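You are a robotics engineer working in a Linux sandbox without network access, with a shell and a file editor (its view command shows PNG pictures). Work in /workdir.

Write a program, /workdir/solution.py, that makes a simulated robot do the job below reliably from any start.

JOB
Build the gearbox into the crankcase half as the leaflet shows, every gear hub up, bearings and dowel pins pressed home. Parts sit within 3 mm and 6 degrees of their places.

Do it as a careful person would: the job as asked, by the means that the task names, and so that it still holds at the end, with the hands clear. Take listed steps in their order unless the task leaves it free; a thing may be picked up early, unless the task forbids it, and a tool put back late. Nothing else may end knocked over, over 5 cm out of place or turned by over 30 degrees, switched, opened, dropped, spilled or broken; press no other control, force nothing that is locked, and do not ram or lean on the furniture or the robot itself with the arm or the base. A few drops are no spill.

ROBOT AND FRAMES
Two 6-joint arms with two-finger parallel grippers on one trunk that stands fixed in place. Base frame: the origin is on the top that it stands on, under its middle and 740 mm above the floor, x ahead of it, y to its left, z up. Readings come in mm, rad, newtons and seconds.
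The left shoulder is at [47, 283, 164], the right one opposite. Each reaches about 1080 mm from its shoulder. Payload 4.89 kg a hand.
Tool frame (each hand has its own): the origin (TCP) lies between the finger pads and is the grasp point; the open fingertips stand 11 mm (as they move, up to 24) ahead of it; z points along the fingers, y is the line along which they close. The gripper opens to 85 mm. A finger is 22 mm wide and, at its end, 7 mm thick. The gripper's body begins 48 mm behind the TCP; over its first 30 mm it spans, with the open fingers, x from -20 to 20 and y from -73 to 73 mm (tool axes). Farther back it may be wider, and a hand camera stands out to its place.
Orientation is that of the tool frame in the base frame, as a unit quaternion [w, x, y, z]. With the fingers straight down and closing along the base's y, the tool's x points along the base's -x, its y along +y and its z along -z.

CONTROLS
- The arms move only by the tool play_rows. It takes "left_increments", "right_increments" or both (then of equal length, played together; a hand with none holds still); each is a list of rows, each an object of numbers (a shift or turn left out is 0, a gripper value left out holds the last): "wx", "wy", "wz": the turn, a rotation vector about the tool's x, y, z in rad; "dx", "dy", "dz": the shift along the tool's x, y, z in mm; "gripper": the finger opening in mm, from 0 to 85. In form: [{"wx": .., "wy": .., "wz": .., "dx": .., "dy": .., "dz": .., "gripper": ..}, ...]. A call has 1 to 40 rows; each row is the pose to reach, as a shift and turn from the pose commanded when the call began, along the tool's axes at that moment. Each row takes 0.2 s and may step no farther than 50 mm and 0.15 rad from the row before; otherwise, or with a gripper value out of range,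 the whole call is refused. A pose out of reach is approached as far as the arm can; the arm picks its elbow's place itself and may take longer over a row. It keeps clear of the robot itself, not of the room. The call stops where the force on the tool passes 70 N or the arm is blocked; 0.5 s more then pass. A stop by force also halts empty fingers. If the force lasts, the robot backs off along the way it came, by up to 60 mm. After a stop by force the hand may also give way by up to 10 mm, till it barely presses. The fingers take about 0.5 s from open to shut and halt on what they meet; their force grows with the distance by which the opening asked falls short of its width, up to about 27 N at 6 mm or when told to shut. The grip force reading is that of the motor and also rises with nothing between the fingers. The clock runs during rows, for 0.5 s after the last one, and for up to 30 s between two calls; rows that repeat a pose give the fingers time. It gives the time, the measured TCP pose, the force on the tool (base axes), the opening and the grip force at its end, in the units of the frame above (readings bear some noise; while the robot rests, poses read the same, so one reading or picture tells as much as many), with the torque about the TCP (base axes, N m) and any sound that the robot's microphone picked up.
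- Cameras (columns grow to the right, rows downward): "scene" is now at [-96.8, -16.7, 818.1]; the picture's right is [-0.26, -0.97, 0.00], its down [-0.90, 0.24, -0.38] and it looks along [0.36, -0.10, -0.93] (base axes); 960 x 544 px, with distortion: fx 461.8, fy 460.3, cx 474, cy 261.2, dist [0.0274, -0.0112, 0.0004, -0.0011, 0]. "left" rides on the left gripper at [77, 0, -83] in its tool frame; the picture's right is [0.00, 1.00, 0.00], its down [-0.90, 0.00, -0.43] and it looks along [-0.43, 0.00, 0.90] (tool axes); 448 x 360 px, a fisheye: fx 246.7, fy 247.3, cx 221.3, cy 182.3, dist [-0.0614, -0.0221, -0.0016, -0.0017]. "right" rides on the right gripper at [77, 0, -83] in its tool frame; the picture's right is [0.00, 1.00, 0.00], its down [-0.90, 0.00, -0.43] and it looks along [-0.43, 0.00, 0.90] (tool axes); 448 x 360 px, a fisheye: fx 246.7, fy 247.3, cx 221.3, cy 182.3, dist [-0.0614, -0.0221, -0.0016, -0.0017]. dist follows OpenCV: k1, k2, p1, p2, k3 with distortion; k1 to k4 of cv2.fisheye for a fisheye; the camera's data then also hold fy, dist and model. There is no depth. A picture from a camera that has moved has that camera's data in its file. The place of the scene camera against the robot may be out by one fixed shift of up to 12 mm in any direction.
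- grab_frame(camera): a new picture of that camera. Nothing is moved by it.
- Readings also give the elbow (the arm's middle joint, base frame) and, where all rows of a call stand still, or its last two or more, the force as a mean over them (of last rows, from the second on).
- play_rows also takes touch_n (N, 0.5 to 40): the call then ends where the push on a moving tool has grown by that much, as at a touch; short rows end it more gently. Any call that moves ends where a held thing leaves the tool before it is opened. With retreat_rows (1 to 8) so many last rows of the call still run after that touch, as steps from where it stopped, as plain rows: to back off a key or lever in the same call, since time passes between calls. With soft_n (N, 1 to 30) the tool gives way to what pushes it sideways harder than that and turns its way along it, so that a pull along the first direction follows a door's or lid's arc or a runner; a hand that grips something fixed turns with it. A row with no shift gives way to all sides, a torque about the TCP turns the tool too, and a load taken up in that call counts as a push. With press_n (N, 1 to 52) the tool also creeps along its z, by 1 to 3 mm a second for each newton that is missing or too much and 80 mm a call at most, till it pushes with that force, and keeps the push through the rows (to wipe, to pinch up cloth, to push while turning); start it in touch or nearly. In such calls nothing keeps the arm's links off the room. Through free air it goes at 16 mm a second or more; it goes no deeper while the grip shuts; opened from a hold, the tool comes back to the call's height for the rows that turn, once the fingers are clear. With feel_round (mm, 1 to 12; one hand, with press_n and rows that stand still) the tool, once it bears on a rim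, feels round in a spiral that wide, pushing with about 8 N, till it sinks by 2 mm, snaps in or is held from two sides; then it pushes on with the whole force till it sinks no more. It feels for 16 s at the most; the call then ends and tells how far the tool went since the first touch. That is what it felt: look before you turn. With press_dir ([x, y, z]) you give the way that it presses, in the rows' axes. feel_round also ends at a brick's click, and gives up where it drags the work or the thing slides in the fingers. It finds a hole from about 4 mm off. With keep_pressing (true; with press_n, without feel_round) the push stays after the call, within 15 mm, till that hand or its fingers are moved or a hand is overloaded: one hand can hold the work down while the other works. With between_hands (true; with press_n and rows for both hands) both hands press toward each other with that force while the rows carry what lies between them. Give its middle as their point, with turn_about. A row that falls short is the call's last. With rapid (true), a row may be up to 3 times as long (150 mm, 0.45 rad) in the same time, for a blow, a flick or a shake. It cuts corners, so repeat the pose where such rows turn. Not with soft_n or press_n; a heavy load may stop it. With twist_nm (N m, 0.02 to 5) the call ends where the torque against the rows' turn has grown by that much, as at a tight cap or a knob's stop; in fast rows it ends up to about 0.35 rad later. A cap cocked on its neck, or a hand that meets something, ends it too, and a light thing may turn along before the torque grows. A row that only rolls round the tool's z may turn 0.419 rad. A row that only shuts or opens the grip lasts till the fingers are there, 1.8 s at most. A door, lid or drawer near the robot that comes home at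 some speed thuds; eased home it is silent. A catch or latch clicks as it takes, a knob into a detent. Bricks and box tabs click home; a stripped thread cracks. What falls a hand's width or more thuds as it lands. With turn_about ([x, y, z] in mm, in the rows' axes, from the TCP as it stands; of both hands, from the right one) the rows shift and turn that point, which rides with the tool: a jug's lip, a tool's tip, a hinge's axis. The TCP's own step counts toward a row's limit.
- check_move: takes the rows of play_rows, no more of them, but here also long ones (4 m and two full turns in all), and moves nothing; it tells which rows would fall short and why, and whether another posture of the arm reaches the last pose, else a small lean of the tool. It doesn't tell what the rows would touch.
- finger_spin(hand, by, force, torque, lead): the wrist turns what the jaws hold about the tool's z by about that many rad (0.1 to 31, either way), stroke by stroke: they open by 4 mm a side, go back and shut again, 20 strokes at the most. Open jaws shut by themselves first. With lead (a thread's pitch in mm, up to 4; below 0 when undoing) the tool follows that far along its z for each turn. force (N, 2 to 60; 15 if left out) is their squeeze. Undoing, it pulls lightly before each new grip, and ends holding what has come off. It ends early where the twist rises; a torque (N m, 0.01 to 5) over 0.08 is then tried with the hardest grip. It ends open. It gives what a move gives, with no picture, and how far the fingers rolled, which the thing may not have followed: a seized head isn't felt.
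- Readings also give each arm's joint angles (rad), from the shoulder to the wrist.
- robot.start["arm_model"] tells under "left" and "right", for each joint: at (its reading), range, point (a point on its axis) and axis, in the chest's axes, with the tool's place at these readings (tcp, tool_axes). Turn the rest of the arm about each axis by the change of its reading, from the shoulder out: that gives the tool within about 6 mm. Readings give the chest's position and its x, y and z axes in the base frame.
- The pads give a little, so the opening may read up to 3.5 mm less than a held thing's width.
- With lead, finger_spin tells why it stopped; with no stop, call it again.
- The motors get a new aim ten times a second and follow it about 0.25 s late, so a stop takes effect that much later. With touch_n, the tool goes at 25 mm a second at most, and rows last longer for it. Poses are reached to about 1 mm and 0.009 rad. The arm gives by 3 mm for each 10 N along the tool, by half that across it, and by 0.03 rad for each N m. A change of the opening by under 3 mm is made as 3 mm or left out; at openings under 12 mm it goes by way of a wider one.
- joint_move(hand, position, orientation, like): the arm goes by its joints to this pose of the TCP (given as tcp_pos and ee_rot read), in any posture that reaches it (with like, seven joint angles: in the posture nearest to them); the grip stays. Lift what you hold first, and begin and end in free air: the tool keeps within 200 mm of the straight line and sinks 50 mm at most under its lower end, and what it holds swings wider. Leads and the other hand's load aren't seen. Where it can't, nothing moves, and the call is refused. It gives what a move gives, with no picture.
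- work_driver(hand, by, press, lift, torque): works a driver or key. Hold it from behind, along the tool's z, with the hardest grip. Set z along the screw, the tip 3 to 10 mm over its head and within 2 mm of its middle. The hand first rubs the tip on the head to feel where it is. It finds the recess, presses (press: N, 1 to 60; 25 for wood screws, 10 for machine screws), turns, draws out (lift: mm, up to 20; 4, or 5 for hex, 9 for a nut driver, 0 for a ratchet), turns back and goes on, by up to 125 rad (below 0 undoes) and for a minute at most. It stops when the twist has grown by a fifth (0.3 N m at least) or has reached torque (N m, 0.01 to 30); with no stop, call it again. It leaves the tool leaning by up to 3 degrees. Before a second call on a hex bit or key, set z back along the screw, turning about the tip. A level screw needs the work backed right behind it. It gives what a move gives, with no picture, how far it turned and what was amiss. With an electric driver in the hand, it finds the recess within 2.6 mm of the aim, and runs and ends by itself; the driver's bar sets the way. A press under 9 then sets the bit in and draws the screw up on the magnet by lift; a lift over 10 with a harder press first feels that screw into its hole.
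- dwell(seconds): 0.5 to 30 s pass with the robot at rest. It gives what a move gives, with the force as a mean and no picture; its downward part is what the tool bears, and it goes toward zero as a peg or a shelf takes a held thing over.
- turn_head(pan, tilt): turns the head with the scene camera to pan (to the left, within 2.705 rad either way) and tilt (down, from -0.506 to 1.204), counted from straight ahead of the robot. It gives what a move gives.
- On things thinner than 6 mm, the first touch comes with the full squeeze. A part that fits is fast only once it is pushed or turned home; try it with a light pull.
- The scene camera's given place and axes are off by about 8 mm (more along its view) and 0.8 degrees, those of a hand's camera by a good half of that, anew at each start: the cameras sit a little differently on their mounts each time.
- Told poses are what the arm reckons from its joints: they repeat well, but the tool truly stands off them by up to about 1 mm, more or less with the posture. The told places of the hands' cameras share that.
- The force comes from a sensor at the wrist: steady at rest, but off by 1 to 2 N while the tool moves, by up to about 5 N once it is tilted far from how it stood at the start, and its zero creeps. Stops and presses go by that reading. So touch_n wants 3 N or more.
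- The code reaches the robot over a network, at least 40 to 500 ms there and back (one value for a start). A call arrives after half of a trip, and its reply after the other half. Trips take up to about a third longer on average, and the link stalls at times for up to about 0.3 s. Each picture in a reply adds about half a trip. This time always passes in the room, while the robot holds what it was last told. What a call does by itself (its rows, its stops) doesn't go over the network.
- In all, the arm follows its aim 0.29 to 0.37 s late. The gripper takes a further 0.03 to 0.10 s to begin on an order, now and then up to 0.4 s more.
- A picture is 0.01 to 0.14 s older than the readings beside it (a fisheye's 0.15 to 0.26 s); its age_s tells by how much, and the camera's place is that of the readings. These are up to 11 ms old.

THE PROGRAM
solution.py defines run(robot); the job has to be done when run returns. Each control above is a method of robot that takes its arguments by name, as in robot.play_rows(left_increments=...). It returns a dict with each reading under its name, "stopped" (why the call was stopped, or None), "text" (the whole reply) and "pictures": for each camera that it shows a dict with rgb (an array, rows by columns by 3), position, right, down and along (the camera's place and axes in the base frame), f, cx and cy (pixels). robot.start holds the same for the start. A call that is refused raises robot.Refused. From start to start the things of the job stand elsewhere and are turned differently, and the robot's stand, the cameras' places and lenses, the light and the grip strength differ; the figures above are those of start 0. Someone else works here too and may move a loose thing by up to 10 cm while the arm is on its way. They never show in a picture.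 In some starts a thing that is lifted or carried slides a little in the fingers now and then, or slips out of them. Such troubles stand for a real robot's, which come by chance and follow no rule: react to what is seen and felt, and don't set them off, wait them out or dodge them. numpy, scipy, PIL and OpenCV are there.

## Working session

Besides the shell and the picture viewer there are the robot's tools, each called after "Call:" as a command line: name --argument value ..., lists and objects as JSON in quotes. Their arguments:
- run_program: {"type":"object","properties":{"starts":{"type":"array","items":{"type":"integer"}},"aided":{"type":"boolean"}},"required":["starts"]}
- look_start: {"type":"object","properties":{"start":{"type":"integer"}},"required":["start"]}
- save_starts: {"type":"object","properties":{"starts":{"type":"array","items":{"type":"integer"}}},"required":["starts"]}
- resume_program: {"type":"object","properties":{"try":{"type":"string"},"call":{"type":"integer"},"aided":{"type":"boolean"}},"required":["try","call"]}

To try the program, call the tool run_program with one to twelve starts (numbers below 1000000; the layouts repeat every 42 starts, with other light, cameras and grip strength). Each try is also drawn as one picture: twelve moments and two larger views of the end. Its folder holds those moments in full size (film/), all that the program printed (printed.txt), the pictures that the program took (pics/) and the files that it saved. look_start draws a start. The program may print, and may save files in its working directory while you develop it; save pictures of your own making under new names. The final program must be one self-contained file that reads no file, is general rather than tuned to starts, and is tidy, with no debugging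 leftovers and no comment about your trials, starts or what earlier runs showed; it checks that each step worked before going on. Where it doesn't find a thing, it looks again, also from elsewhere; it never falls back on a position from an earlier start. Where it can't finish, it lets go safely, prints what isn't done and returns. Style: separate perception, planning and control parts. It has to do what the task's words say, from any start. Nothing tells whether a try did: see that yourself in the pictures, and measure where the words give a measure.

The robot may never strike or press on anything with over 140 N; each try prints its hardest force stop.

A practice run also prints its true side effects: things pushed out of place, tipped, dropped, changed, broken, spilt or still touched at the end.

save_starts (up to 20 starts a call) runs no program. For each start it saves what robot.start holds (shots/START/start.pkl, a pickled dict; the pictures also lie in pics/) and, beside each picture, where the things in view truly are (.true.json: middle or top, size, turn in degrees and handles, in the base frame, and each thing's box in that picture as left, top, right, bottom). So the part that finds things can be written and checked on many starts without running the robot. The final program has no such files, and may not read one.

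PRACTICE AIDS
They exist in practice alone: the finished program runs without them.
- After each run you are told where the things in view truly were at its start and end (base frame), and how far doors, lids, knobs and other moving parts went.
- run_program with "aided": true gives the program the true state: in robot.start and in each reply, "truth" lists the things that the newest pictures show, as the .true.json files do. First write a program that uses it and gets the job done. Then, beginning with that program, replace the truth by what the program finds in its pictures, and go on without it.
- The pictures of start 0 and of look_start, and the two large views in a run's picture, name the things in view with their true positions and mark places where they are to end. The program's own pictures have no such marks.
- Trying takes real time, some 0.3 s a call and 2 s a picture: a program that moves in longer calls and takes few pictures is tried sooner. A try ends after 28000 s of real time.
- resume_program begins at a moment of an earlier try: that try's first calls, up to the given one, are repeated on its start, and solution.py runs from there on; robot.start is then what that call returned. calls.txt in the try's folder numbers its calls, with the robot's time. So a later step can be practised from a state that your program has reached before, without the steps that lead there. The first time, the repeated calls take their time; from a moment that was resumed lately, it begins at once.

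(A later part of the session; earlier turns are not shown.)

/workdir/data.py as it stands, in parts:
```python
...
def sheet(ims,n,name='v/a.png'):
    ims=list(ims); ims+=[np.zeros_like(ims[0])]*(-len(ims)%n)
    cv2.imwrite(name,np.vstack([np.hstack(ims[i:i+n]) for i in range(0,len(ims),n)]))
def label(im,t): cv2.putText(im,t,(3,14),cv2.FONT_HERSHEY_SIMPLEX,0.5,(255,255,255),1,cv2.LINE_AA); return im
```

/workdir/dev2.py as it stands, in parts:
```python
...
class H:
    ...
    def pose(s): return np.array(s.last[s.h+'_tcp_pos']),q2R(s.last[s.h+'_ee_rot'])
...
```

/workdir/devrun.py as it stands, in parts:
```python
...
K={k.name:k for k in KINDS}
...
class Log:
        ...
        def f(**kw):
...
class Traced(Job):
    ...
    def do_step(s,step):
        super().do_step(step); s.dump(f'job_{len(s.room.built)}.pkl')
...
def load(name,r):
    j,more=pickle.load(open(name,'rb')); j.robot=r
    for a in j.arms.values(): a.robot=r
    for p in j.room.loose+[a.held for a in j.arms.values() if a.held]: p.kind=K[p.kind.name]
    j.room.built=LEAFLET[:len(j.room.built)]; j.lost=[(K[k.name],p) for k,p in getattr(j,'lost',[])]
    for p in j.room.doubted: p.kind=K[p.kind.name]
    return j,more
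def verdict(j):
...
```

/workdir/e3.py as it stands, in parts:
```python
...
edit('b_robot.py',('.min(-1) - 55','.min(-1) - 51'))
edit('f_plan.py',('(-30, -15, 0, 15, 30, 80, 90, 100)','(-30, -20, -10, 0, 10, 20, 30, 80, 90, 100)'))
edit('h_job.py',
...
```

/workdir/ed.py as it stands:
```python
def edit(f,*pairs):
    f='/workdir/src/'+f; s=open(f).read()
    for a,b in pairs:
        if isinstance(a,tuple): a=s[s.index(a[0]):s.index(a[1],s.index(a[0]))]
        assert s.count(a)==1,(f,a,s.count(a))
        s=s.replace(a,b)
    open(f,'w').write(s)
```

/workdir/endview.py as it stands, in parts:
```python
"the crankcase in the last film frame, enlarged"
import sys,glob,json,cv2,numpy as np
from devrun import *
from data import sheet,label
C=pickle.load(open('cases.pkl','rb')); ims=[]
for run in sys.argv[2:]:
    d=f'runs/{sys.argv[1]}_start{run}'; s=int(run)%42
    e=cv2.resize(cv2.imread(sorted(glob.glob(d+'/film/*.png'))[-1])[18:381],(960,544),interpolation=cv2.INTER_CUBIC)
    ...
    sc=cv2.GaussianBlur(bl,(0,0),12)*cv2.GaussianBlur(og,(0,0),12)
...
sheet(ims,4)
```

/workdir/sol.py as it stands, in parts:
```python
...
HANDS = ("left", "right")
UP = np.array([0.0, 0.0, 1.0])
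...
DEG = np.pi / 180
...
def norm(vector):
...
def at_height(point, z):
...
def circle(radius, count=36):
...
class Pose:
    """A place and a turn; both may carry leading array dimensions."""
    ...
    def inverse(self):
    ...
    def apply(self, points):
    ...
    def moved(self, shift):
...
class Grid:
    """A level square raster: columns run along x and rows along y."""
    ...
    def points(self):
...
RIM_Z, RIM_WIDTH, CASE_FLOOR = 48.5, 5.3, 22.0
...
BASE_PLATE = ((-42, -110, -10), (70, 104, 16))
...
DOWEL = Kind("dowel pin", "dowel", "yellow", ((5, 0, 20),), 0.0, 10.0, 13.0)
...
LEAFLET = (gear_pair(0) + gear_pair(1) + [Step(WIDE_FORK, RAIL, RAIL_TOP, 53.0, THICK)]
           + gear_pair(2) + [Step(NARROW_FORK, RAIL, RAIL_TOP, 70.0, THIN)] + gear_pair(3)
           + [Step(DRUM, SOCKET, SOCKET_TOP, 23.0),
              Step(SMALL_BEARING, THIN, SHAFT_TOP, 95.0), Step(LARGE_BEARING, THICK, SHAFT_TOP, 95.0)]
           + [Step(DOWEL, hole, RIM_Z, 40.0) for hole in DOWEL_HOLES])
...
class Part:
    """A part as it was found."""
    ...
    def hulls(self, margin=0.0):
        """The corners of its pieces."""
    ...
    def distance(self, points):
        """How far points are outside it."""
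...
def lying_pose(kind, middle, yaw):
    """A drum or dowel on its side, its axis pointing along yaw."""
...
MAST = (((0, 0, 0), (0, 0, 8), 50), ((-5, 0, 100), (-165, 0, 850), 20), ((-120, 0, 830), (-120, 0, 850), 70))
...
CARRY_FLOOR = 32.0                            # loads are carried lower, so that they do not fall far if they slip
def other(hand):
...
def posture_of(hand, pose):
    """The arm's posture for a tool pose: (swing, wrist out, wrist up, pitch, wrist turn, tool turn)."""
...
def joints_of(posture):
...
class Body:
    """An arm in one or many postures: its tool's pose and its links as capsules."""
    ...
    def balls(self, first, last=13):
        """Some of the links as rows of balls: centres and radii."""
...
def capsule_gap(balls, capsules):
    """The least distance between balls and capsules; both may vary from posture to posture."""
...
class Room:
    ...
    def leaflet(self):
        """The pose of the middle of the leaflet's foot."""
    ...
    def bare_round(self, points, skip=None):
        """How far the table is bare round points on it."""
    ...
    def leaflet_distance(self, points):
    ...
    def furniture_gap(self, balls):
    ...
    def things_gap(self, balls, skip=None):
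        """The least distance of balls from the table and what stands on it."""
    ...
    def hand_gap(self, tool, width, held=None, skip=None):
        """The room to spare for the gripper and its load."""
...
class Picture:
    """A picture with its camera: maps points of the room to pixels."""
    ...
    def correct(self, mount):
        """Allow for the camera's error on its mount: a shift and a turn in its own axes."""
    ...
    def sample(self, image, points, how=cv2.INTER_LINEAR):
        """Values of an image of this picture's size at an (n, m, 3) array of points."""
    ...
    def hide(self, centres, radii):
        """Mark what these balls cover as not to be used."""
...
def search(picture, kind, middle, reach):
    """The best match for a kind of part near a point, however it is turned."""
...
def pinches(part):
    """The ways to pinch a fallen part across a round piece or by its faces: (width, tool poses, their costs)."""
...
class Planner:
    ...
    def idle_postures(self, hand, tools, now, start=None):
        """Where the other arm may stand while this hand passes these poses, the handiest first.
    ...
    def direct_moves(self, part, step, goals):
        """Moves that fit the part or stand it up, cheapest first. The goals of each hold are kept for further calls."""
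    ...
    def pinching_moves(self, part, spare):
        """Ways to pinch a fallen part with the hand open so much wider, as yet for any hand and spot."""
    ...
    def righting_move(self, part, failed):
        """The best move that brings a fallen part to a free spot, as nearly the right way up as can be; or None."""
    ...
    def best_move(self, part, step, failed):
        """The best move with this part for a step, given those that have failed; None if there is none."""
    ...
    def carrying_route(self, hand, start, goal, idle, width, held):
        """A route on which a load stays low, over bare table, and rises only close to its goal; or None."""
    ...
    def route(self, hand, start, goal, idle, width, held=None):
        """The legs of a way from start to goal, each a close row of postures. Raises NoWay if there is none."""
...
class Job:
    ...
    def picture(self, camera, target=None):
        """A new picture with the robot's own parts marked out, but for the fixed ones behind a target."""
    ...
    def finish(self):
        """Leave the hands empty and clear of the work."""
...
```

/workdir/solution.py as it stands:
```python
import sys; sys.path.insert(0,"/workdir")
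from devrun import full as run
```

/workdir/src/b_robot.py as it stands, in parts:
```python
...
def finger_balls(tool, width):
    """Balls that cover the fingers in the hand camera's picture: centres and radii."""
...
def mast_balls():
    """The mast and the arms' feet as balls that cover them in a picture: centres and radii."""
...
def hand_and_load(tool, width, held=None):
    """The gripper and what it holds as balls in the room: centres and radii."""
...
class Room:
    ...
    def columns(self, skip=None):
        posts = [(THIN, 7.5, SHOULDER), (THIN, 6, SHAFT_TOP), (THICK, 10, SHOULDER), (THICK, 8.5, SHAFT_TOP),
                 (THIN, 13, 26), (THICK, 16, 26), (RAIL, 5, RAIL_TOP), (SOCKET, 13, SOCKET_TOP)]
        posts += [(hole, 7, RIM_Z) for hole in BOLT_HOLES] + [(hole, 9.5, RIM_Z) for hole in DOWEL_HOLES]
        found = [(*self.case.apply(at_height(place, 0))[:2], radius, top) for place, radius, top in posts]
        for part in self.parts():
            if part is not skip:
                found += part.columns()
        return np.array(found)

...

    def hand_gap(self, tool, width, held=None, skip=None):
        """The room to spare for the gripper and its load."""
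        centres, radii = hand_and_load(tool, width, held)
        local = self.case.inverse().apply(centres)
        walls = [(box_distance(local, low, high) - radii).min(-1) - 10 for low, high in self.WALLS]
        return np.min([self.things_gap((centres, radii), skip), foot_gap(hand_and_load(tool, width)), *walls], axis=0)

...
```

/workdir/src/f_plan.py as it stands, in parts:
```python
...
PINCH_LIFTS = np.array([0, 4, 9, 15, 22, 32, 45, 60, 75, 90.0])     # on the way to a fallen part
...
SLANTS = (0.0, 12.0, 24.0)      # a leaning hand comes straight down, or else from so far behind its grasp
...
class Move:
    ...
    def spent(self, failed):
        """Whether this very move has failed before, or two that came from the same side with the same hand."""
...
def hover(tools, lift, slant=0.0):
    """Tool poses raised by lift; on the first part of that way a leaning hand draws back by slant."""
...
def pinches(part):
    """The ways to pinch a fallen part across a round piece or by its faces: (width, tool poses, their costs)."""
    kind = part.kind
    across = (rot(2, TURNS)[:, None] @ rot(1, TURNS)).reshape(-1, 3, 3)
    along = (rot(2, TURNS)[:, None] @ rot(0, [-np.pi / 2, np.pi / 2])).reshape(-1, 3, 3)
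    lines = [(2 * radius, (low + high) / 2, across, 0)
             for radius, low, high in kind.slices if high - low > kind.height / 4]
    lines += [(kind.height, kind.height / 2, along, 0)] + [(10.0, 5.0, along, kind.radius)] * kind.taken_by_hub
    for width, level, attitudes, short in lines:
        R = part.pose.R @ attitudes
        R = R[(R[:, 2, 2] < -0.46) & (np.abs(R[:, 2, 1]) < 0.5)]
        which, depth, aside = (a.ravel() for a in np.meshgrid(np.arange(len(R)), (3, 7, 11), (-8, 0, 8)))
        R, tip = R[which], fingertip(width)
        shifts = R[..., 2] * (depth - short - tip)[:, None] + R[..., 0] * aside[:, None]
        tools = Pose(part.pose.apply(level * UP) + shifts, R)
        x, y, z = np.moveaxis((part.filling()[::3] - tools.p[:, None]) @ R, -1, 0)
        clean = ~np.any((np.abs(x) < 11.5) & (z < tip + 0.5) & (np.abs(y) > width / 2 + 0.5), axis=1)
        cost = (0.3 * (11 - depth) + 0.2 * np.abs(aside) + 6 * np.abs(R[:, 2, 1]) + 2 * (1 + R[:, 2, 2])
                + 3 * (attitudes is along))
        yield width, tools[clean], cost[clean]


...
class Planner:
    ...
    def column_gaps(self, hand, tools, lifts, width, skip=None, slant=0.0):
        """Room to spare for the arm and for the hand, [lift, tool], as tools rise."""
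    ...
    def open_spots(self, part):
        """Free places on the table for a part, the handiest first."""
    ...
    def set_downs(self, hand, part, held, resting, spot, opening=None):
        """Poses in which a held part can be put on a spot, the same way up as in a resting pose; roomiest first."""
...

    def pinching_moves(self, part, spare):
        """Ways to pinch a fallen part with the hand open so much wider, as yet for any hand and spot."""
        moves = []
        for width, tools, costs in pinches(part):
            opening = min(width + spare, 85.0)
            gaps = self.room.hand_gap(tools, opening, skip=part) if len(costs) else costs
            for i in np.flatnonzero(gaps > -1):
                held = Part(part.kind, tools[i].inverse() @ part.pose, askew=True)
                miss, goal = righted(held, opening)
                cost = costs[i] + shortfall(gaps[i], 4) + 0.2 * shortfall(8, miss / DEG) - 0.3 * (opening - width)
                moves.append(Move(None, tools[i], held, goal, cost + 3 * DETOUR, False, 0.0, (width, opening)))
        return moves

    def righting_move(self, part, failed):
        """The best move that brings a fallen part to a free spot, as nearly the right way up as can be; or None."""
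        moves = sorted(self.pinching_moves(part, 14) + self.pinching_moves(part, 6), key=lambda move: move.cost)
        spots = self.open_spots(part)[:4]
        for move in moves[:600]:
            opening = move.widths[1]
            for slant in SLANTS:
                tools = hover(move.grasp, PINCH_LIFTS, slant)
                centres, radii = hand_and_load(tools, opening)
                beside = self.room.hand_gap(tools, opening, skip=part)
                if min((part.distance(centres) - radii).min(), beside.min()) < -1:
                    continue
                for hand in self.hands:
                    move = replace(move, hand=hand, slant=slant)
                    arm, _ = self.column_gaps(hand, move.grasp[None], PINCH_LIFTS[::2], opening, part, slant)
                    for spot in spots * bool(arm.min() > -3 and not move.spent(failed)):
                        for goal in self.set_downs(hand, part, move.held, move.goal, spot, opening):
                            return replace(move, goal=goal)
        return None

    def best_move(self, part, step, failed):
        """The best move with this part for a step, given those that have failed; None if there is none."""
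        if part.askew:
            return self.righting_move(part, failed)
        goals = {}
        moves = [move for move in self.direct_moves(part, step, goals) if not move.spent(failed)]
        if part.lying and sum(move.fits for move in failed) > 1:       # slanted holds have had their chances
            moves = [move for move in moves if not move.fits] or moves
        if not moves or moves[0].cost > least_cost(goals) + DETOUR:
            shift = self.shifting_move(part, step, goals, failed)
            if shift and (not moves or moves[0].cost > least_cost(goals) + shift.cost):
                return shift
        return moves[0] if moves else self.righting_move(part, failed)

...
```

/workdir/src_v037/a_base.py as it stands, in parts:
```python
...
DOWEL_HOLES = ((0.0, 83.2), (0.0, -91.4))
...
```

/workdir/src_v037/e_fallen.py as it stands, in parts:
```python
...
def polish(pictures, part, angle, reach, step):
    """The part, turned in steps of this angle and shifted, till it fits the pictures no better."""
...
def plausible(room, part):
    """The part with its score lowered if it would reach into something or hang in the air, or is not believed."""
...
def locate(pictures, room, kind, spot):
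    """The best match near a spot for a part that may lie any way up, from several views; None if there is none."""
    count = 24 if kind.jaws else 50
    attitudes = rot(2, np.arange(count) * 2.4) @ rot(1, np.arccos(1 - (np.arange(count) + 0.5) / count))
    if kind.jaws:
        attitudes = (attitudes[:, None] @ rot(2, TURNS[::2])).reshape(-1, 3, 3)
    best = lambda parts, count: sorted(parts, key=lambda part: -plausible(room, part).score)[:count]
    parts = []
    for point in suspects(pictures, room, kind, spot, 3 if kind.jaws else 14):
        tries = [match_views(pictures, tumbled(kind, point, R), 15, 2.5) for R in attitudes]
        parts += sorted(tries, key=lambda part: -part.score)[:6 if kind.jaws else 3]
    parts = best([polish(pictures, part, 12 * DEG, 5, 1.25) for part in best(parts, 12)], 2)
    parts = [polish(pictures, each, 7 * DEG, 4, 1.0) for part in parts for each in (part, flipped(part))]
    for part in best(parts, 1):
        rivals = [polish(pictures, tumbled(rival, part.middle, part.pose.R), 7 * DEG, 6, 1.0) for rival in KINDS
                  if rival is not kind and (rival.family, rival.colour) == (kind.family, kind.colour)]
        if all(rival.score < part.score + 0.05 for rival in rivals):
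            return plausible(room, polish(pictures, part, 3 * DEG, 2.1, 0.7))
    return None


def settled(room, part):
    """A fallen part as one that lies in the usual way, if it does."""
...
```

View /workdir/v/a.png

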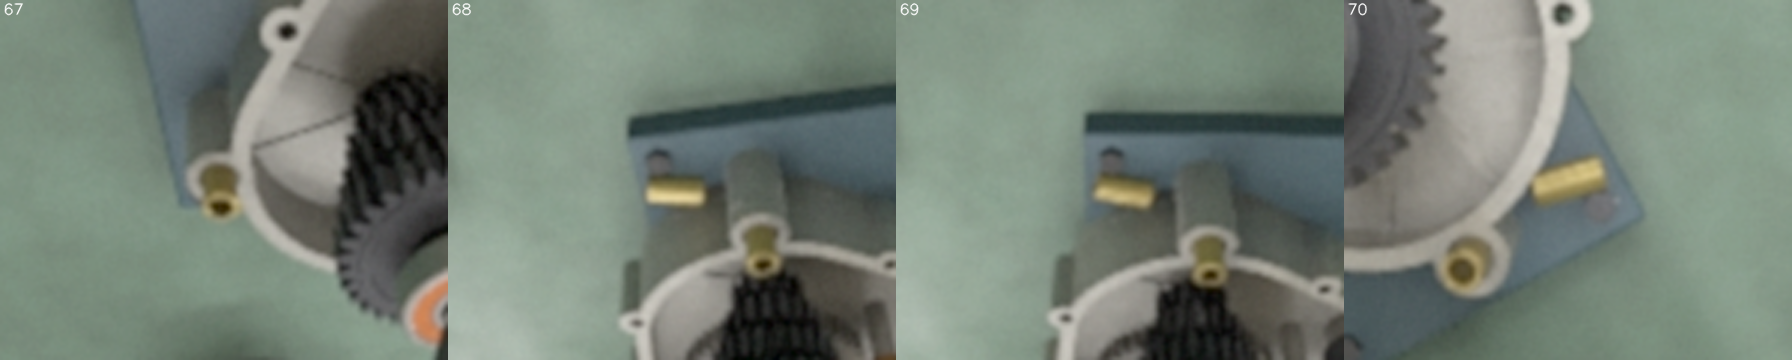

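```bash
cd /workdir && cat > y6.py <<'E'
from devrun import *
j,_=load('runs/040_start164/job_14.pkl',None); P=j.planner; room=j.room; step=LEAFLET[-1]
part=[p for p in room.loose if p.kind is DOWEL][0]
ms=P.direct_moves(part,step,{})
for h in HANDS:
    for m in [m for m in ms if m.hand==h][:3]: print(h,round(m.cost,1),m.fits,m.grasp.R[:,2]*100,(m.goal@m.held.pose.inverse()).R[:,2]*100)
m=ms[0]; h=m.hand; room.loose.remove(part)
a=m.grasp.moved(CARRY_FLOOR*UP); b=Pose(room.case.apply(at_height(step.place,RIM_Z+12)),m.goal.R)@m.held.pose.inverse()
s,g=posture_of(h,a),posture_of(h,b); print(s*[57,1,1,57,57,57],g*[57,1,1,57,57,57],room.case.p)
for idle in P.idle_postures(h,[b],j.arms[other(h)].posture,s)[:1]:
    print('low',P.carrying_route(h,s,g,idle,10,m.held) is not None)
    for leg in P.route(h,s,g,idle,10,m.held): print((Body(h,leg[::5]).tool.p-room.case.p).round().tolist())
true=Part(DOWEL,lying_pose(DOWEL,np.array([177,-11,0.]),-13*DEG).moved(14*UP),askew=True); room.loose.append(true)
print(len(P.pinching_moves(true,6)),P.righting_move(true,[]))
# bolt heads
shots=pickle.load(open('runs/040_start164/shots.pkl','rb'))[0]
from data import sheet,label
ims=[]
for i in (1,3,6,8,68,70):
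    d=shots[i]; p=Picture(d['data'])
    if d['cam'] in HANDS: p.correct(j.arms[d['cam']].mount)
    G=Grid(room.case.apply([15,0,0]),(70,120),0.4,17.); ims.append(label(np.ascontiguousarray(p.sample(np.asarray(d['data']['rgb'])[...,::-1].copy(),G.points())),f"{i} {G.origin-room.case.p[:2]}"))
sheet(ims,6)
E
python y6.py
```

```text
left 10.0 False [-72.  -39.1 -57.4] [-53.9 -19.6 -81.9]
left 10.0 False [-62.1 -33.7 -70.7] [-69.6 -12.3 -70.7]
left 10.5 False [-62.1 -33.7 -70.7] [-70.7   0.  -70.7]
right 4.2 True [-72.  -39.1 -57.4] [-36.7  44.  -81.9]
right 5.5 True [-62.1 -33.7 -70.7] [-54.   45.6 -70.7]
right 5.9 True [-62.1 -33.7 -70.7] [-54.   45.6 -70.7]
[ 58.6 605.6 108.7  50.7  65.1  18.5] [  -4.2  146.   168.4   25.8   65.3 -139. ] [204.1 -90.9   0. ]
low False
[[-88.0, 218.0, 56.0], [-54.0, 206.0, 73.0], [-22.0, 193.0, 89.0], [10.0, 177.0, 106.0], [39.0, 159.0, 122.0], [67.0, 140.0, 139.0], [94.0, 120.0, 157.0], [118.0, 98.0, 174.0]]
[[137.0, 80.0, 188.0], [130.0, 44.0, 175.0], [119.0, 11.0, 162.0], [106.0, -19.0, 149.0], [89.0, -45.0, 136.0], [71.0, -66.0, 124.0], [51.0, -84.0, 112.0], [30.0, -98.0, 100.0]]
0 None
```

View /workdir/v/a.png

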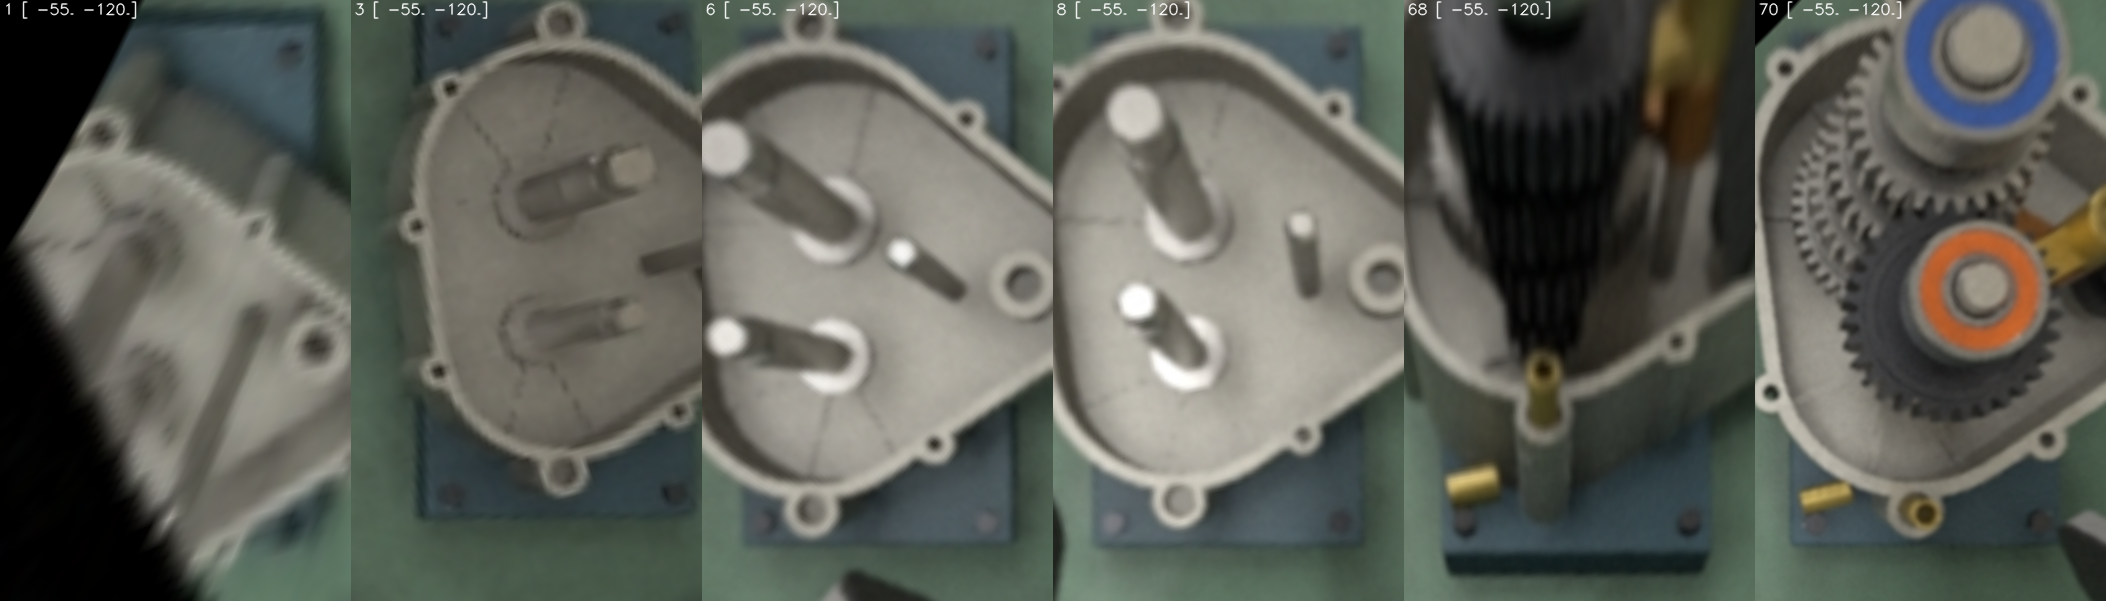

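```bash
cd /workdir && grep -n "BASE_PLATE" src/*.py; cat > y7.py <<'E'
from devrun import *
j,_=load('runs/040_start164/job_14.pkl',None); P=j.planner; room=j.room; step=LEAFLET[-1]
room.loose=[p for p in room.loose if p.kind is not DOWEL]
rng=np.random.default_rng(int(sys.argv[2])); where=sys.argv[1]; out=[]; base=list(room.loose)
def gap(part): return room.things_gap((np.vstack(part.hulls()+[part.pose.apply(circle(5,16)+10*UP)])[:,None],np.zeros(1))).min()
while len(out)<int(sys.argv[3]):
    xy=np.r_[rng.uniform([-75,-130],[125,120]),0]; yaw=rng.uniform(0,np.pi)
    wall=room.rim[int(xy[1]-room.OUTLINE.origin[1]),int(xy[0]-room.OUTLINE.origin[0])]
    z={'plate':14,'table':0,'in':22}[where]
    if where=='plate' and not(-39<xy[0]<68 and -108<xy[1]<98 and wall>0) or where=='in' and wall>0 or where=='table' and (wall<0 or room.bare_round(room.case.apply(xy))>16): continue
    part=Part(DOWEL,lying_pose(DOWEL,room.case.apply(xy),yaw).moved(z*UP),0.8,1.0,askew=z>0); room.loose=list(base)
    if gap(part)<-(2.1 if where=='plate' and BASE_PLATE[1][2]>15 else 0.2): continue
    room.loose.append(part); t=time.time(); m=P.best_move(part,step,[])
    out.append(m is not None)
    if m is None: print('none',xy[:2].round(),round(yaw/DEG),'wall',round(float(wall),1),round(time.time()-t))
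print(where,np.mean(out))
E
(python y7.py plate 0 30 | tail -1 & python y7.py table 0 12 | tail -4; wait)
```

```text
src/a_base.py:182:BASE_PLATE = ((-42, -110, -10), (70, 104, 16))
src/b_robot.py:261:        return np.min(gaps + [box_distance(local, *BASE_PLATE), self.leaflet_distance(points * [1, 1, 0])], axis=0)
src/b_robot.py:287:                           box_distance(local, *BASE_PLATE),
plate 0.6666666666666666
none [-67.  53.] 111 wall 20.2 5
table 0.9166666666666666
```

```bash
cd /workdir && python - <<'E'
from ed import edit
edit('a_base.py',
("BASE_PLATE = ((-42, -110, -10), (70, 104, 16))\n",
"BASE_PLATE = ((-42, -110, -10), (70, 102, 14))\nPLATE_BOLTS = ((-30, -99.5), (59.5, -99.5), (-30, 89), (59.5, 89))\n"))
edit('b_robot.py',
("""for hole in DOWEL_HOLES]
        found =""","""for hole in DOWEL_HOLES]
        posts += [(bolt, 5, 17) for bolt in PLATE_BOLTS]
        found ="""))
edit('f_plan.py',
("""    lines += [(kind.height, kind.height / 2, along, 0)]""","""    lines += [(kind.grip, level, across, 0) for level in (4.0, kind.height - 4)] * (kind is DOWEL)
    lines += [(kind.height, kind.height / 2, along, 0)]"""),
("""                + 3 * (attitudes is along))""","""                + 3 * (attitudes is along) + 0.4 * abs(level - kind.height / 2) * (kind is DOWEL))"""))
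E
python build.py; (python y7.py plate 0 30 | tail -12 & python y7.py in 0 12 | tail -1; wait); python y6.py | tail -1 | cut -c1-300
```

```text
in 0.0
none [-12.  92.] 48 wall 13.3 3
none [ 20. -98.] 66 wall 14.6 4
none [ 58. -78.] 71 wall 16.3 2
plate 0.9
0 None
```

```bash
cd /workdir && cat > y8.py <<'E'
from devrun import *
j,_=load('runs/040_start164/job_14.pkl',None); P=j.planner; room=j.room; step=LEAFLET[-1]
room.loose=[p for p in room.loose if p.kind is not DOWEL]
true=Part(DOWEL,lying_pose(DOWEL,np.array([177,-11,0.]),-13*DEG).moved(14*UP),askew=True); room.loose.append(true)
for spare in (6,4):
  for w,tools,costs in pinches(true):
    if len(costs):
        g=room.hand_gap(tools,w+spare,skip=true); i=np.argmax(g); print(spare,w,len(costs),round(g[i],1),tools.R[i][:,2]*100,tools.R[i][:,1]*100)
E
python y8.py
```

```text
6 10 1368 -3.2 [ 26.1 -39.  -88.3] [-21.1 -91.6  34.2]
6 10.0 1368 -3.0 [ 29.7 -23.6 -92.5] [-22.2 -96.   17.4]
6 10.0 1368 -3.5 [-24.5 -28.9 -92.5] [-21.1 -91.6  34.2]
6 20 234 -7.8 [ -3.9 -16.9 -98.5] [-97.4  22.5  -0. ]
4 10 1368 -3.2 [ 29.7 -23.6 -92.5] [-22.2 -96.   17.4]
4 10.0 1368 -3.0 [ 33.3  -7.7 -94. ] [-22.5 -97.4   0. ]
4 10.0 1368 -3.5 [-24.5 -28.9 -92.5] [-21.1 -91.6  34.2]
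4 20 234 -8.2 [   0.   -0. -100.] [ 97.4 -22.5   0. ]
```

```bash
cd /workdir && cat k7.py | head -40; cat kk.sh; ls runs/0[34]*/lost_*.pkl | wc -l; ls runs/0[34]*/lost_*.pkl | cut -d/ -f2 | uniq -c | tr '\n' ' '
```

```text
from k4 import *
C=cases()
F={**pickle.load(open('k4_0.pkl','rb')),**pickle.load(open('k4_18.pkl','rb'))}
for i in map(int,sys.argv[1:]):
    if not F.get(i): continue
    c=C[i]; room,hp,t=prep(c); f=F[i]; f.kind=K[f.kind.name]; j=c['job']; t0=time.process_time()
    u=settled(room,f); room.loose.append(f); m=j.planner.righting_move(f,[])
    tl=lambda R:round(np.arccos(R[2,2].clip(-1,1))/DEG)
    print(i,short(f.kind),c['truth']['tilt'],(t-room.case.p).round().astype(int).tolist(),'askew' if u.askew else 'usual',m and (m.hand,round(m.cost,1),m.widths,'slant',m.slant,'hand',180-tl(m.grasp.R),'->',180-tl((m.goal@m.held.pose.inverse()).R),'part',tl(m.goal.R),'gap',round(float(room.hand_gap(m.grasp,m.widths[1],skip=f)),1)),round(time.process_time()-t0),'s',flush=True)
export OMP_NUM_THREADS=1; (python ${1:-k3.py} $(seq 0 17) > o1.txt 2>&1 &  python ${1:-k3.py} $(seq 18 34) > o2.txt 2>&1; wait); cat o1.txt o2.txt
60
      6 032_start124       2 032_start125       5 032_start126       8 032_start127      10 032_start128       4 032_start129       2 033_start130       1 033_start132       2 033_start133       8 034_start131       2 039_start157       6 040_start159       1 040_start164       1 040_start167       2 040_start196 
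```

```bash
cd /workdir && python - <<'E'
from ed import edit
edit('b_robot.py',
("""    def hand_gap(self, tool, width""",'''    def in_sight(self, eye, point):
        """Whether nothing that is known stands between an eye and what lies at a point."""
        ray = point + np.arange(8, 130, 3.0)[:, None] * (eye - point) / norm(eye - point)
        return self.things_gap((ray, np.zeros(len(ray)))) > -1

    def hand_gap(self, tool, width'''))
edit('e_fallen.py',
("""        if all(rival.score < part.score + 0.05 for rival in rivals):
            return plausible(room, polish(pictures, part, 3 * DEG, 2.1, 0.7))
""","""        if all(rival.score < part.score + 0.05 for rival in rivals):
            clear = [picture for picture in pictures if room.in_sight(picture.pose.p, part.middle)]
            if 1 < len(clear) < len(pictures) and part.span < 22:    # a view that can't show it only misleads
                pictures, part = clear, polish(clear, polish(clear, part, 12 * DEG, 9, 1.25), 7 * DEG, 4, 1.0)
            return plausible(room, polish(pictures, part, 3 * DEG, 2.1, 0.7))
"""))
edit('f_plan.py',
("    def pinching_moves(self, part, spare):","    def pinching_moves(self, part, spare, slack):"),
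("np.flatnonzero(gaps > -1):","np.flatnonzero(gaps > -slack):"),
(("    def righting_move(self","    def best_move(self"),
'''    def completed(self, move, part, spots, failed, slack):
        """A pinch with a hand, a way to the part and a spot to put it on; None if there are none for it."""
        opening = move.widths[1]
        for slant in SLANTS:
            tools = hover(move.grasp, PINCH_LIFTS, slant)
            centres, radii = hand_and_load(tools, opening)
            beside = self.room.hand_gap(tools, opening, skip=part)
            if (part.distance(centres) - radii).min() < -1 or beside.min() < -slack:
                continue
            for hand in self.hands:
                move = replace(move, hand=hand, slant=slant)
                arm, _ = self.column_gaps(hand, move.grasp[None], PINCH_LIFTS[::2], opening, part, slant)
                for spot in spots * bool(arm.min() > -3 and not move.spent(failed)):
                    for goal in self.set_downs(hand, part, move.held, move.goal, spot, opening):
                        return replace(move, goal=goal)
        return None

    def righting_move(self, part, failed):
        """The best move that brings a fallen part to a free spot, as nearly the right way up as can be; or None."""
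        spots = self.open_spots(part)[:4]
        for slack in (1.0, 2.5, 4.0):       # rather than give up, the fingers may graze what is beside the part
            moves = self.pinching_moves(part, 14, slack) + self.pinching_moves(part, 6, slack)
            for move in sorted(moves, key=lambda move: move.cost)[:600]:
                if found := self.completed(move, part, spots, failed, slack):
                    return found
        return None

'''))
E
python build.py; python lint.py; cat > y9.py <<'E'
"examine cases from logs: locate again, compare with truth"
from devrun import *
import glob,re
for d in sys.argv[1:]:
    shots=pickle.load(open(d+'/shots.pkl','rb'))[0]; name=None
    for l in open(d+'/log.txt'):
        if l.startswith('dumped lost_'): name=l.split()[1]
        m=re.match(r'\s+examine (\w+) .* pics (\d+) (\d+)',l)
        if not m or not name or m[1] not in('dopi','smba','laba','XSbl','smbl'): continue
        j,more=load(d+'/'+name,None); kind=K[more['lost'][0]]; sh=shots[int(m[2]):int(m[3])][-4:]; pics=[]
        ts=[t for s in sh for t in s['truth'] or [] if t['name']==kind.name]
        for s in sh:
            p=Picture(s['data']); a=j.arms[s['cam']]; p.correct(a.mount); w,x,y,z=s['state'][s['cam']+'_ee_rot']
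            p.hide(*finger_balls(Pose(np.array(s['state'][s['cam']+'_tcp_pos']),Rotation.from_quat([x,y,z,w]).as_matrix()),85.)); p.hide(*mast_balls()); pics.append(p)
        if not ts: continue
        old=np.array(eval(re.search(r'\), (\[.*?\])',l)[1]))+j.room.case.p if '), [' in l else more['lost'][1]
        t=min(ts,key=lambda t:norm(t['centre']-old)); f=locate(pics,j.room,kind,at_height(t['centre'],20))
        print(d[5:],m[1],(t['centre']-j.room.case.p).round(),t['tilt'],'old err',(t['centre']-old).round(1),'new',f and ((t['centre']-f.middle).round(1),round(f.score,2),round(np.arccos(f.pose.R[2,2].clip(-1,1))/DEG)),[int(j.room.in_sight(p.pose.p,np.array(t['centre']))) for p in pics],flush=True)
E
export OMP_NUM_THREADS=1; (python y9.py runs/040_start164 runs/039_start157 runs/040_start159 runs/032_start12[45] > o1.txt 2>&1 & python y9.py runs/032_start12[6789] > o2.txt 2>&1; wait); cat o1.txt o2.txt
```

```text
unused def run
040_start164 dopi [-27.  80.  19.] 90 old err [-1.1 -2.1 -6. ] new (array([ 0. ,  2.2, -1.5]), np.float64(0.83), 84) [0, 1, 1, 1]
039_start157 dopi [ -1. -86.  53.] 70 old err [-0.3  1.3  1. ] new (array([-0.9,  1.2,  0.8]), np.float64(0.91), 72) [1, 1, 1, 1]
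039_start157 dopi [   4. -180.    5.] 90 old err [-0.3  1.3 -1. ] new (array([ 0. ,  1. , -0.5]), np.float64(0.93), 89) [1, 1, 1, 1]
040_start159 smbl [ 23. 154.   9.] 0 old err [0.9 0.7 1. ] new (array([0.7, 0.6, 0.8]), np.float64(0.94), 2) [1, 1, 1, 1]
040_start159 smba [ 50. 114.  16.] 90 old err [-0.1  0.7  0. ] new (array([ 0. ,  1.2, -0.5]), np.float64(0.78), 89) [1, 1, 1, 1]
040_start159 smba [121. 221.   5.] 0 old err [ 0.9 -0.3 -1. ] new (array([ 0.6,  0. , -1.5]), np.float64(1.14), 4) [1, 1, 1, 1]
032_start124 XSbl [-63.  97.   9.] 0 old err [-0.3 -0.4 -1. ] new (array([ 0. ,  0. , -0.6]), np.float64(0.83), 7) [1, 1, 1, 1]
032_start124 dopi [ -3. 127.  10.] 180 old err [-1.3  0.6  0. ] new (array([-0.6,  0.9, -0.5]), np.float64(1.16), 0) [1, 1, 1, 1]
032_start125 XSbl [ 60. 266.   9.] 0 old err [-0.1  1.2  0. ] new (array([-0.9,  1.2,  0. ]), np.float64(0.82), 4) [1, 1, 1, 1]
032_start125 XSbl [-61.  82.   9.] 0 old err [-0.1  1.2 -1. ] new (array([-0.9,  1.2, -1.2]), np.float64(0.78), 11) [1, 1, 1, 1]
032_start126 XSbl [106. -39.  13.] 90 old err [ 1.  -1.2  0. ] new (array([ 0.2, -1.2,  0.2]), np.float64(0.69), 92) [1, 1, 1, 1]
032_start126 XSbl [ 139. -146.    9.] 0 old err [ 1.  -0.2  0. ] new (array([ 1.2, -0.3,  0.4]), np.float64(0.86), 4) [1, 1, 1, 1]
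032_start127 XSbl [ 18. 138.   9.] 0 old err [-0.1 -0.2 -1. ] new (array([ 0. ,  0. , -1.2]), np.float64(0.81), 3) [1, 1]
032_start127 smba [ 24. 167.   5.] 0 old err [ 0.9 -0.2 -1. ] new (array([ 0.5, -1. , -0.7]), np.float64(1.03), 175) [1, 1, 1]
032_start127 laba [121. -72.   6.] 0 old err [ 0.9 -0.2  0. ] new (array([ 1. , -0.2, -0.8]), np.float64(1.18), 178) [1, 1, 1, 1]
032_start128 smba [ 23. 156.   5.] 0 old err [-0.3 -0.6 -1. ] new (array([-0.9,  0. , -0.6]), np.float64(1.14), 4) [1, 1, 1, 1]
032_start128 dopi [  7. 133.   5.] 90 old err [-1.3  0.4 -1. ] new (array([-0.6,  0.7, -0.5]), np.float64(0.87), 89) [1, 1, 1, 1]
032_start129 laba [-105.  -67.    6.] 0 old err [ 1.  0. -1.] new (array([ 1. ,  0. , -0.8]), np.float64(1.18), 3) [1, 1, 1, 1]
032_start129 dopi [  -3. -134.    5.] 90 old err [2. 1. 0.] new (array([ 1.7,  1.2, -0.5]), np.float64(0.92), 90) [1, 1, 1, 1]
```

```bash
cd /workdir && cat > y10.py <<'E'
from devrun import *
def make(name):
  @logged
  def run(r):
    j,more=load(name,r)
    if 'lost' in more: j.lost.append((K[more['lost'][0]],more['lost'][1]))
    try:
        for step in LEAFLET[len(j.room.built):]: j.do_step(step)
    except Trouble as t: print('Stopped',t)
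    j.finish(); verdict(j)
  return run
E
printf 'import sys; sys.path.insert(0,"/workdir")\nfrom y10 import make\nrun=make("/workdir/runs/040_start164/lost_512.pkl")\n' > solution.py; grep -n -B12 -A12 "forearm on something" runs/040_start160/log.txt | cut -c1-170; python endview.py 040 158 159 196
```

```text
508-      [424] r n4 [205.3, -109.2, 99.4] F [-0.5, 0.3, 0.5] w 0.0 t 876.8  
509-dumped job_14.pkl after call 424 t 876.8 cpu 69
510-dowel pin: right SHIFT cost 12.2 at [127.7 137.9   5. ] drop 0.0 tilt 35 cpu 1 t 876.8
511-      [425] r n23 [167.6, 64.3, 122.9] F [1.0, 0.9, 2.4] w 27.9 t 883.5  
512-      [426] r n9 [128.4, 124.0, 103.1] F [2.0, 1.1, 3.2] w 27.9 t 886.2  
513-      [427] pic right #55
514-      [428] r n5 [129.5, 122.0, 60.1] F [1.8, 1.1, 3.7] w 27.9 t 888.6  
515-      [429] pic right #56
516-      [430] r n1 [129.9, 122.7, 59.0] F [1.8, 1.7, 3.9] w 27.9 t 890.2  
517-      [431] r n1 [130.5, 122.7, 59.1] F [1.9, 1.8, 3.3] w 27.9 t 891.3  
518-   found 0.97 [ 0.5 -0.8 -0. ] -0.4 grasp z 27.6 n 2
519-      [432] r n6t4 [130.2, 122.8, 31.9] F [2.0, 1.0, 3.2] w 27.9 t 893.4  
520:      [433] r n6t3 [130.9, 123.4, 28.8] F [1.7, 1.0, 3.2] w 27.9 t 895.4 !!STOP stopped in row 6 (right hand): the arm was blocked (forearm on something outside); the
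521-      [434] r n1 [130.9, 123.4, 29.5] F [1.5, 1.2, 2.9] w 27.9 t 896.5  
522-      [435] r n2 [130.8, 123.4, 29.5] F [1.5, 1.2, 2.8] w 9.6 t 898.0  
523-      [436] r n4 [130.9, 123.3, 62.2] F [1.6, 0.9, 2.8] w 9.6 t 899.7  
524-      [437] r n29 [184.3, 94.3, 55.5] F [0.7, 0.7, 3.3] w 9.6 t 906.5  
525-      [438] r n6t4 [184.6, 94.9, 28.3] F [0.1, 0.9, 3.2] w 9.6 t 908.6  
526-      [439] r n8t3 [184.5, 94.7, 23.1] F [0.1, 0.6, 3.7] w 9.6 t 910.9 TOUCH 
527-      [440] r n1 [184.5, 94.7, 23.1] F [0.1, 0.5, 3.4] w 9.6 t 912.0  
528-      [441] r n2 [184.5, 94.6, 23.1] F [0.2, 0.5, 3.1] w 19.5 t 913.5  
529-      [442] r n6 [184.6, 94.4, 97.5] F [0.0, 0.5, 3.0] w 19.5 t 915.6  
530-dowel pin: right fit cost 2.2 at [167.6 108.2  10. ] drop 0.0 tilt 0 cpu 0 t 915.6
531-      [443] r n12 [167.9, 108.6, 113.1] F [-0.8, 0.2, 0.3] w 19.5 t 919.5  
532-      [444] pic right #57
```

Call:
resume_program --try "040_start164" --call 512 --aided true

```text
start 164: the program ran to its end; ended at 1352 s after 108 calls; force stops 0; side effects: none; picture: runs/041_start164/film.png
truly, at the start (base frame, mm): smallest black gear middle [136.0, 61.0, 9.0], turned -170.0 degrees; largest silver gear middle [351.0, -468.0, 9.0], turned -50.0 degrees; small black gear middle [79.0, -140.0, 9.0], turned 65.0 degrees; large silver gear middle [6.0, -275.0, 9.0], turned 101.0 degrees; large black gear middle [287.0, 297.0, 9.0], turned -127.0 degrees; small silver gear middle [191.0, -419.0, 9.0], turned -164.0 degrees; largest black gear middle [388.0, 192.0, 9.0], turned -42.0 degrees; smallest silver gear middle [370.0, -232.0, 9.0], turned 35.0 degrees; wide shift fork middle [191.0, -298.0, 8.0], turned -102.0 degrees; narrow shift fork middle [382.0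, -64.0, 8.0], turned -58.0 degrees; shift drum middle [283.0, 64.0, 35.0], turned 176.0 degrees; small ball bearing middle [12.0, 107.0, 5.0], turned -70.0 degrees; large ball bearing middle [505.0, -384.0, 6.0], turned 89.0 degrees; dowel pin middle [98.0, 119.0, 5.0], turned -66.0 degrees; dowel pin middle [273.0, 196.0, 5.0], turned -20.0 degrees; gearbox leaflet middle [549.0, -122.0, 133.0], turned -89.0 degrees
truly, at the end (base frame, mm): largest silver gear middle [205.0, -118.0, 35.0], turned 3.0 degrees; large silver gear middle [205.0, -118.0, 52.0], turned -130.0 degrees; large black gear middle [205.0, -65.0, 69.0], turned -31.0 degrees; small silver gear middle [205.0, -118.0, 69.0], turned 65.0 degrees; largest black gear middle [205.0, -66.0, 86.0], turned 56.0 degrees; smallest silver gear middle [205.0, -118.0, 86.0], turned 155.0 degrees; wide shift fork middle [230.0, -104.0, 61.0], turned -151.0 degrees; narrow shift fork middle [231.0, -80.0, 78.0], turned 150.0 degrees; shift drum middle [280.0, -92.0, 58.0], turned 160.0 degrees; small ball bearing middle [205.0, -66.0, 100.0], turned -163.0 degrees; large ball bearing middle [205.0, -118.0, 101.0], turned 57.0 degrees; dowel pin middle [205.0, -183.0, 50.0], turned 85.0 degrees; dowel pin middle [205.0, -9.0, 50.0], turned 50.0 degrees
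```

View /workdir/v/a.png

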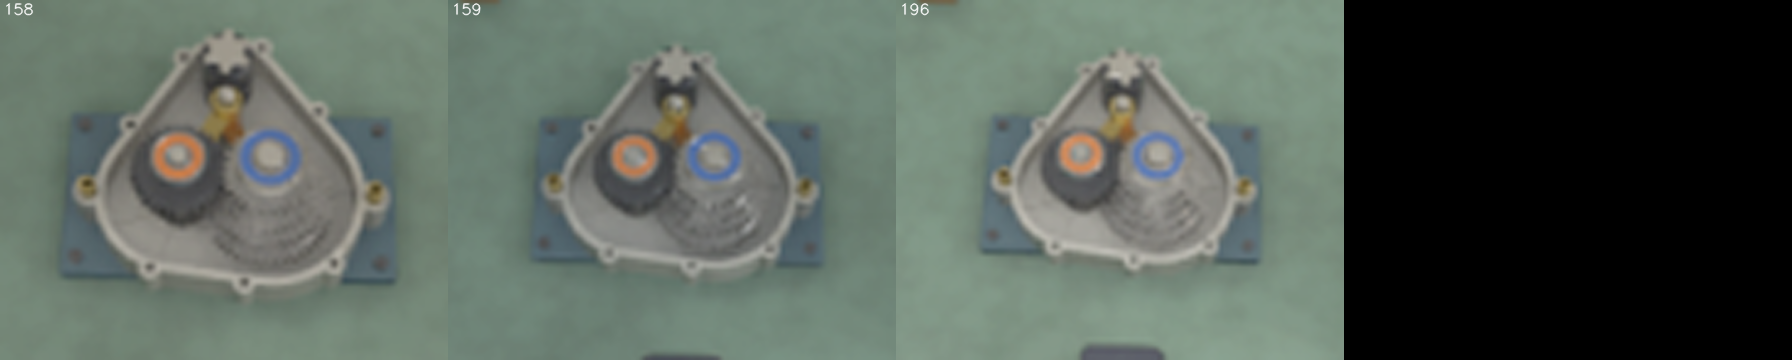

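```bash
cd /workdir && grep -h "examine\|pinch\|trying\|dowel pin:\|proud\|lowered" runs/041_start164/log.txt | cut -c1-170; python - <<'E'
from devrun import *
j,_=load('runs/040_start160/job_14.pkl',None); room=j.room
ev=pickle.load(open('runs/040_start160/events.pkl','rb'))
for n,h,st,s in ev:
    w,x,y,z=s[h+'_ee_rot']; tool=Pose(np.array(s[h+'_tcp_pos']),Rotation.from_quat([x,y,z,w]).as_matrix()); po=posture_of(h,tool); b=Body(h,po)
    print(n,st,'\n',s[h+'_joint angles'],s[h+'_elbow'],joints_of(po)*57,'case',room.case.p,'leaflet',room.leaflet.p,room.leaflet.yaw/DEG,room.leaflet_half)
    for k in range(2,8):
        B=b.balls(k,k+1); print(k,b.links[k][0],b.links[k][1],b.links[k][2],'things',room.things_gap(B).round(1),'furn',room.furniture_gap(B).round(1),'leaflet',(room.leaflet_distance(B[0])-B[1]).min().round(1),'mast',capsule_gap(B,MAST).round(1))
E
grep -n "shift drum\|pic \|found\|stock" runs/040_start196/log.txt | sed -n '/shift drum:/,/small ball/p' | head -40 | cut -c1-150
```

```text
   examine dopi [ 96.  118.4   0. ] -> (np.float64(0.82), [-27.0, 78.0, 20.0], 84) err [ 0.1  2.  -1.2] 90 pics 0 8 cpu 20
dowel pin: right SHIFT cost 39.0 at [176.9 -13.   20.2] drop 0.0 tilt 18 cpu 24 t 1111.4
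   pinch (10.0, 16.0) hand 5 part 95
the grip on the dowel pin is not right; trying again
   examine dopi [-27.3  77.9   0. ] -> (np.float64(0.71), [-29.0, 87.0, 21.0], 79) err [ 1.8 -2.  -1.7] 90 pics 8 12 cpu 13
dowel pin: right SHIFT cost 36.2 at [175.2  -4.   20.7] drop 0.0 tilt 16 cpu 15 t 1160.7
   pinch (10.0, 16.0) hand 5 part 85
the grip on the dowel pin is not right; trying again
   examine dopi [-29.   86.9   0. ] -> (np.float64(0.75), [-28.0, 87.0, 20.0], 87) err [ 1.6 -1.5 -1.2] 90 pics 12 16 cpu 13
dowel pin: right SHIFT cost 36.7 at [176.4  -3.5  20.2] drop 0.0 tilt 17 cpu 15 t 1209.2
   pinch (10.0, 16.0) hand 10 part 80
   examine dopi [-19.5 180.1   0. ] -> (np.float64(0.93), [-23.0, 179.0, 5.0], 86) err [ 1.1 -0.9 -0.5] 90 pics 16 20 cpu 4
dowel pin: right fit cost 4.2 at [180.9  87.9   5. ] drop 0.0 tilt 55 cpu 7 t 1281.1
   lowered in 6 calls
   proud 1.2 [ 0.3 -0.1  0.9]
433 !!STOP stopped in row 6 (right hand): the arm was blocked (forearm on something outside); the commanded pose is now t 
 [1.052, 0.442, 0.0, 2.384, 3.365, 1.264, -0.476] [143.8, -258.9, 548.1] [ 60.   25.1 135.9 191.6  71.9 -27.2] case [ 205.1 -192.1    0. ] leaflet [ 447.5 -202.5    0. ] -0.4842647833916985 220.0
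2 [ -59.8 -351.6  164. ] [  24.8 -203.3  525.7] 50 things 114.0 furn 114.0 leaflet 474.2 mast 165.0
3 [ 126.5 -249.   548.3] [  22.3 -189.5  548.3] 55 things 473.1 furn 428.0 leaflet 477.1 mast 149.5
4 [ 145.4 -256.2  538.8] [ 204.  -153.7  177.6] 38 things 31.4 furn 139.6 leaflet 259.0 mast 210.8
5 [ 221.7 -163.1  175.7] [100.1 -93.6 175.7] 40 things 28.1 furn 74.4 leaflet 240.4 mast 91.1
6 [ 89.7 -97.6 170.6] [140.9  -8.1 232. ] 40 things 57.3 furn 70.3 leaflet 338.8 mast 85.1
7 [137.1 -27.  243.2] [133.3  66.  110.6] 39 things 37.7 furn 50.7 leaflet 295.6 mast 91.7
402:shift drum: right fit cost 1.0 at [82.1 30.8 35. ] drop 0.0 tilt 0 cpu 1 t 718.7
405:      [337] pic right #49
407:      [339] pic right #50
408:   stock 5 dopiL:0.84/0.8/1 dopiL:0.81/1.0/3 laba:0.77/0.7/2 smba:0.61/1.2/3 wobl:0.55/1.0
409:the shift drum is not where it was; trying again
414:      [344] pic scene #51
417:      [346] pic right #52
418:   stock 6 dopiL:0.84/0.8/1 dopiL:0.81/1.0/3 shdr:0.80/0.9/1 laba:0.77/0.7/2 smba:0.61/1.2/3 wobl:0.55/1.0
420:shift drum: right fit cost 2.1 at [81.7 32.8 35. ] drop 0.0 tilt 0 cpu 3 t 745.4
422:      [348] pic right #53
424:      [350] pic right #54
425:   stock 5 dopiL:0.84/0.8/1 dopiL:0.81/1.0/3 laba:0.77/0.7/2 smba:0.61/1.2/3 wobl:0.55/1.0
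426:the shift drum is not where it was; trying again
430:      [354] pic scene #55
433:      [356] pic right #56
434:   stock 6 dopiL:0.84/0.8/1 dopiL:0.81/1.0/3 shdr:0.80/0.9/1 laba:0.77/0.7/2 smba:0.61/1.2/3 wobl:0.55/1.0
436:shift drum: right SHIFT cost 12.2 at [81.8 32.6 35. ] drop 0.0 tilt 10 cpu 10 t 769.9
438:      [358] pic right #57
440:      [360] pic right #58
441:   stock 5 dopiL:0.84/0.8/1 dopiL:0.81/1.0/3 laba:0.77/0.7/2 smba:0.61/1.2/3 wobl:0.55/1.0
442:the shift drum is not where it was; trying again
446:      [364] pic scene #59
449:      [366] pic right #60
450:   stock 6 dopiL:0.84/0.8/1 dopiL:0.81/1.0/3 shdr:0.79/0.9/1 laba:0.77/0.7/2 smba:0.61/1.2/3 wobl:0.55/1.0
452:shift drum: right SHIFT cost 13.5 at [81.6 33.1 35. ] drop 0.0 tilt 10 cpu 10 t 802.5
454:      [368] pic right #61
456:      [370] pic right #62
459:   found 0.71 [-0.8 -0.4  0. ] -22.0 grasp z 65.1 n 6
472:shift drum: right fit cost 0.0 at [ 304.9 -191.1   35. ] drop 0.0 tilt 0 cpu 1 t 850.0
474:      [386] pic right #63
476:      [388] pic right #64
479:   found 0.78 [-0.5 -1.   0. ] -20.2 grasp z 63.6 n 6
486:      [397] pic right #65
508:      [414] pic right #66
510:      [416] pic right #67
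513:   found 0.69 [-0.2 -1.2  0. ] False grasp z 26.1 n 5
540:      [441] pic right #68
542:      [443] pic right #69
545:   found 0.81 [ 0.2 -0.9  0. ] False grasp z 25.2 n 4
625:      [523] pic right #70
```

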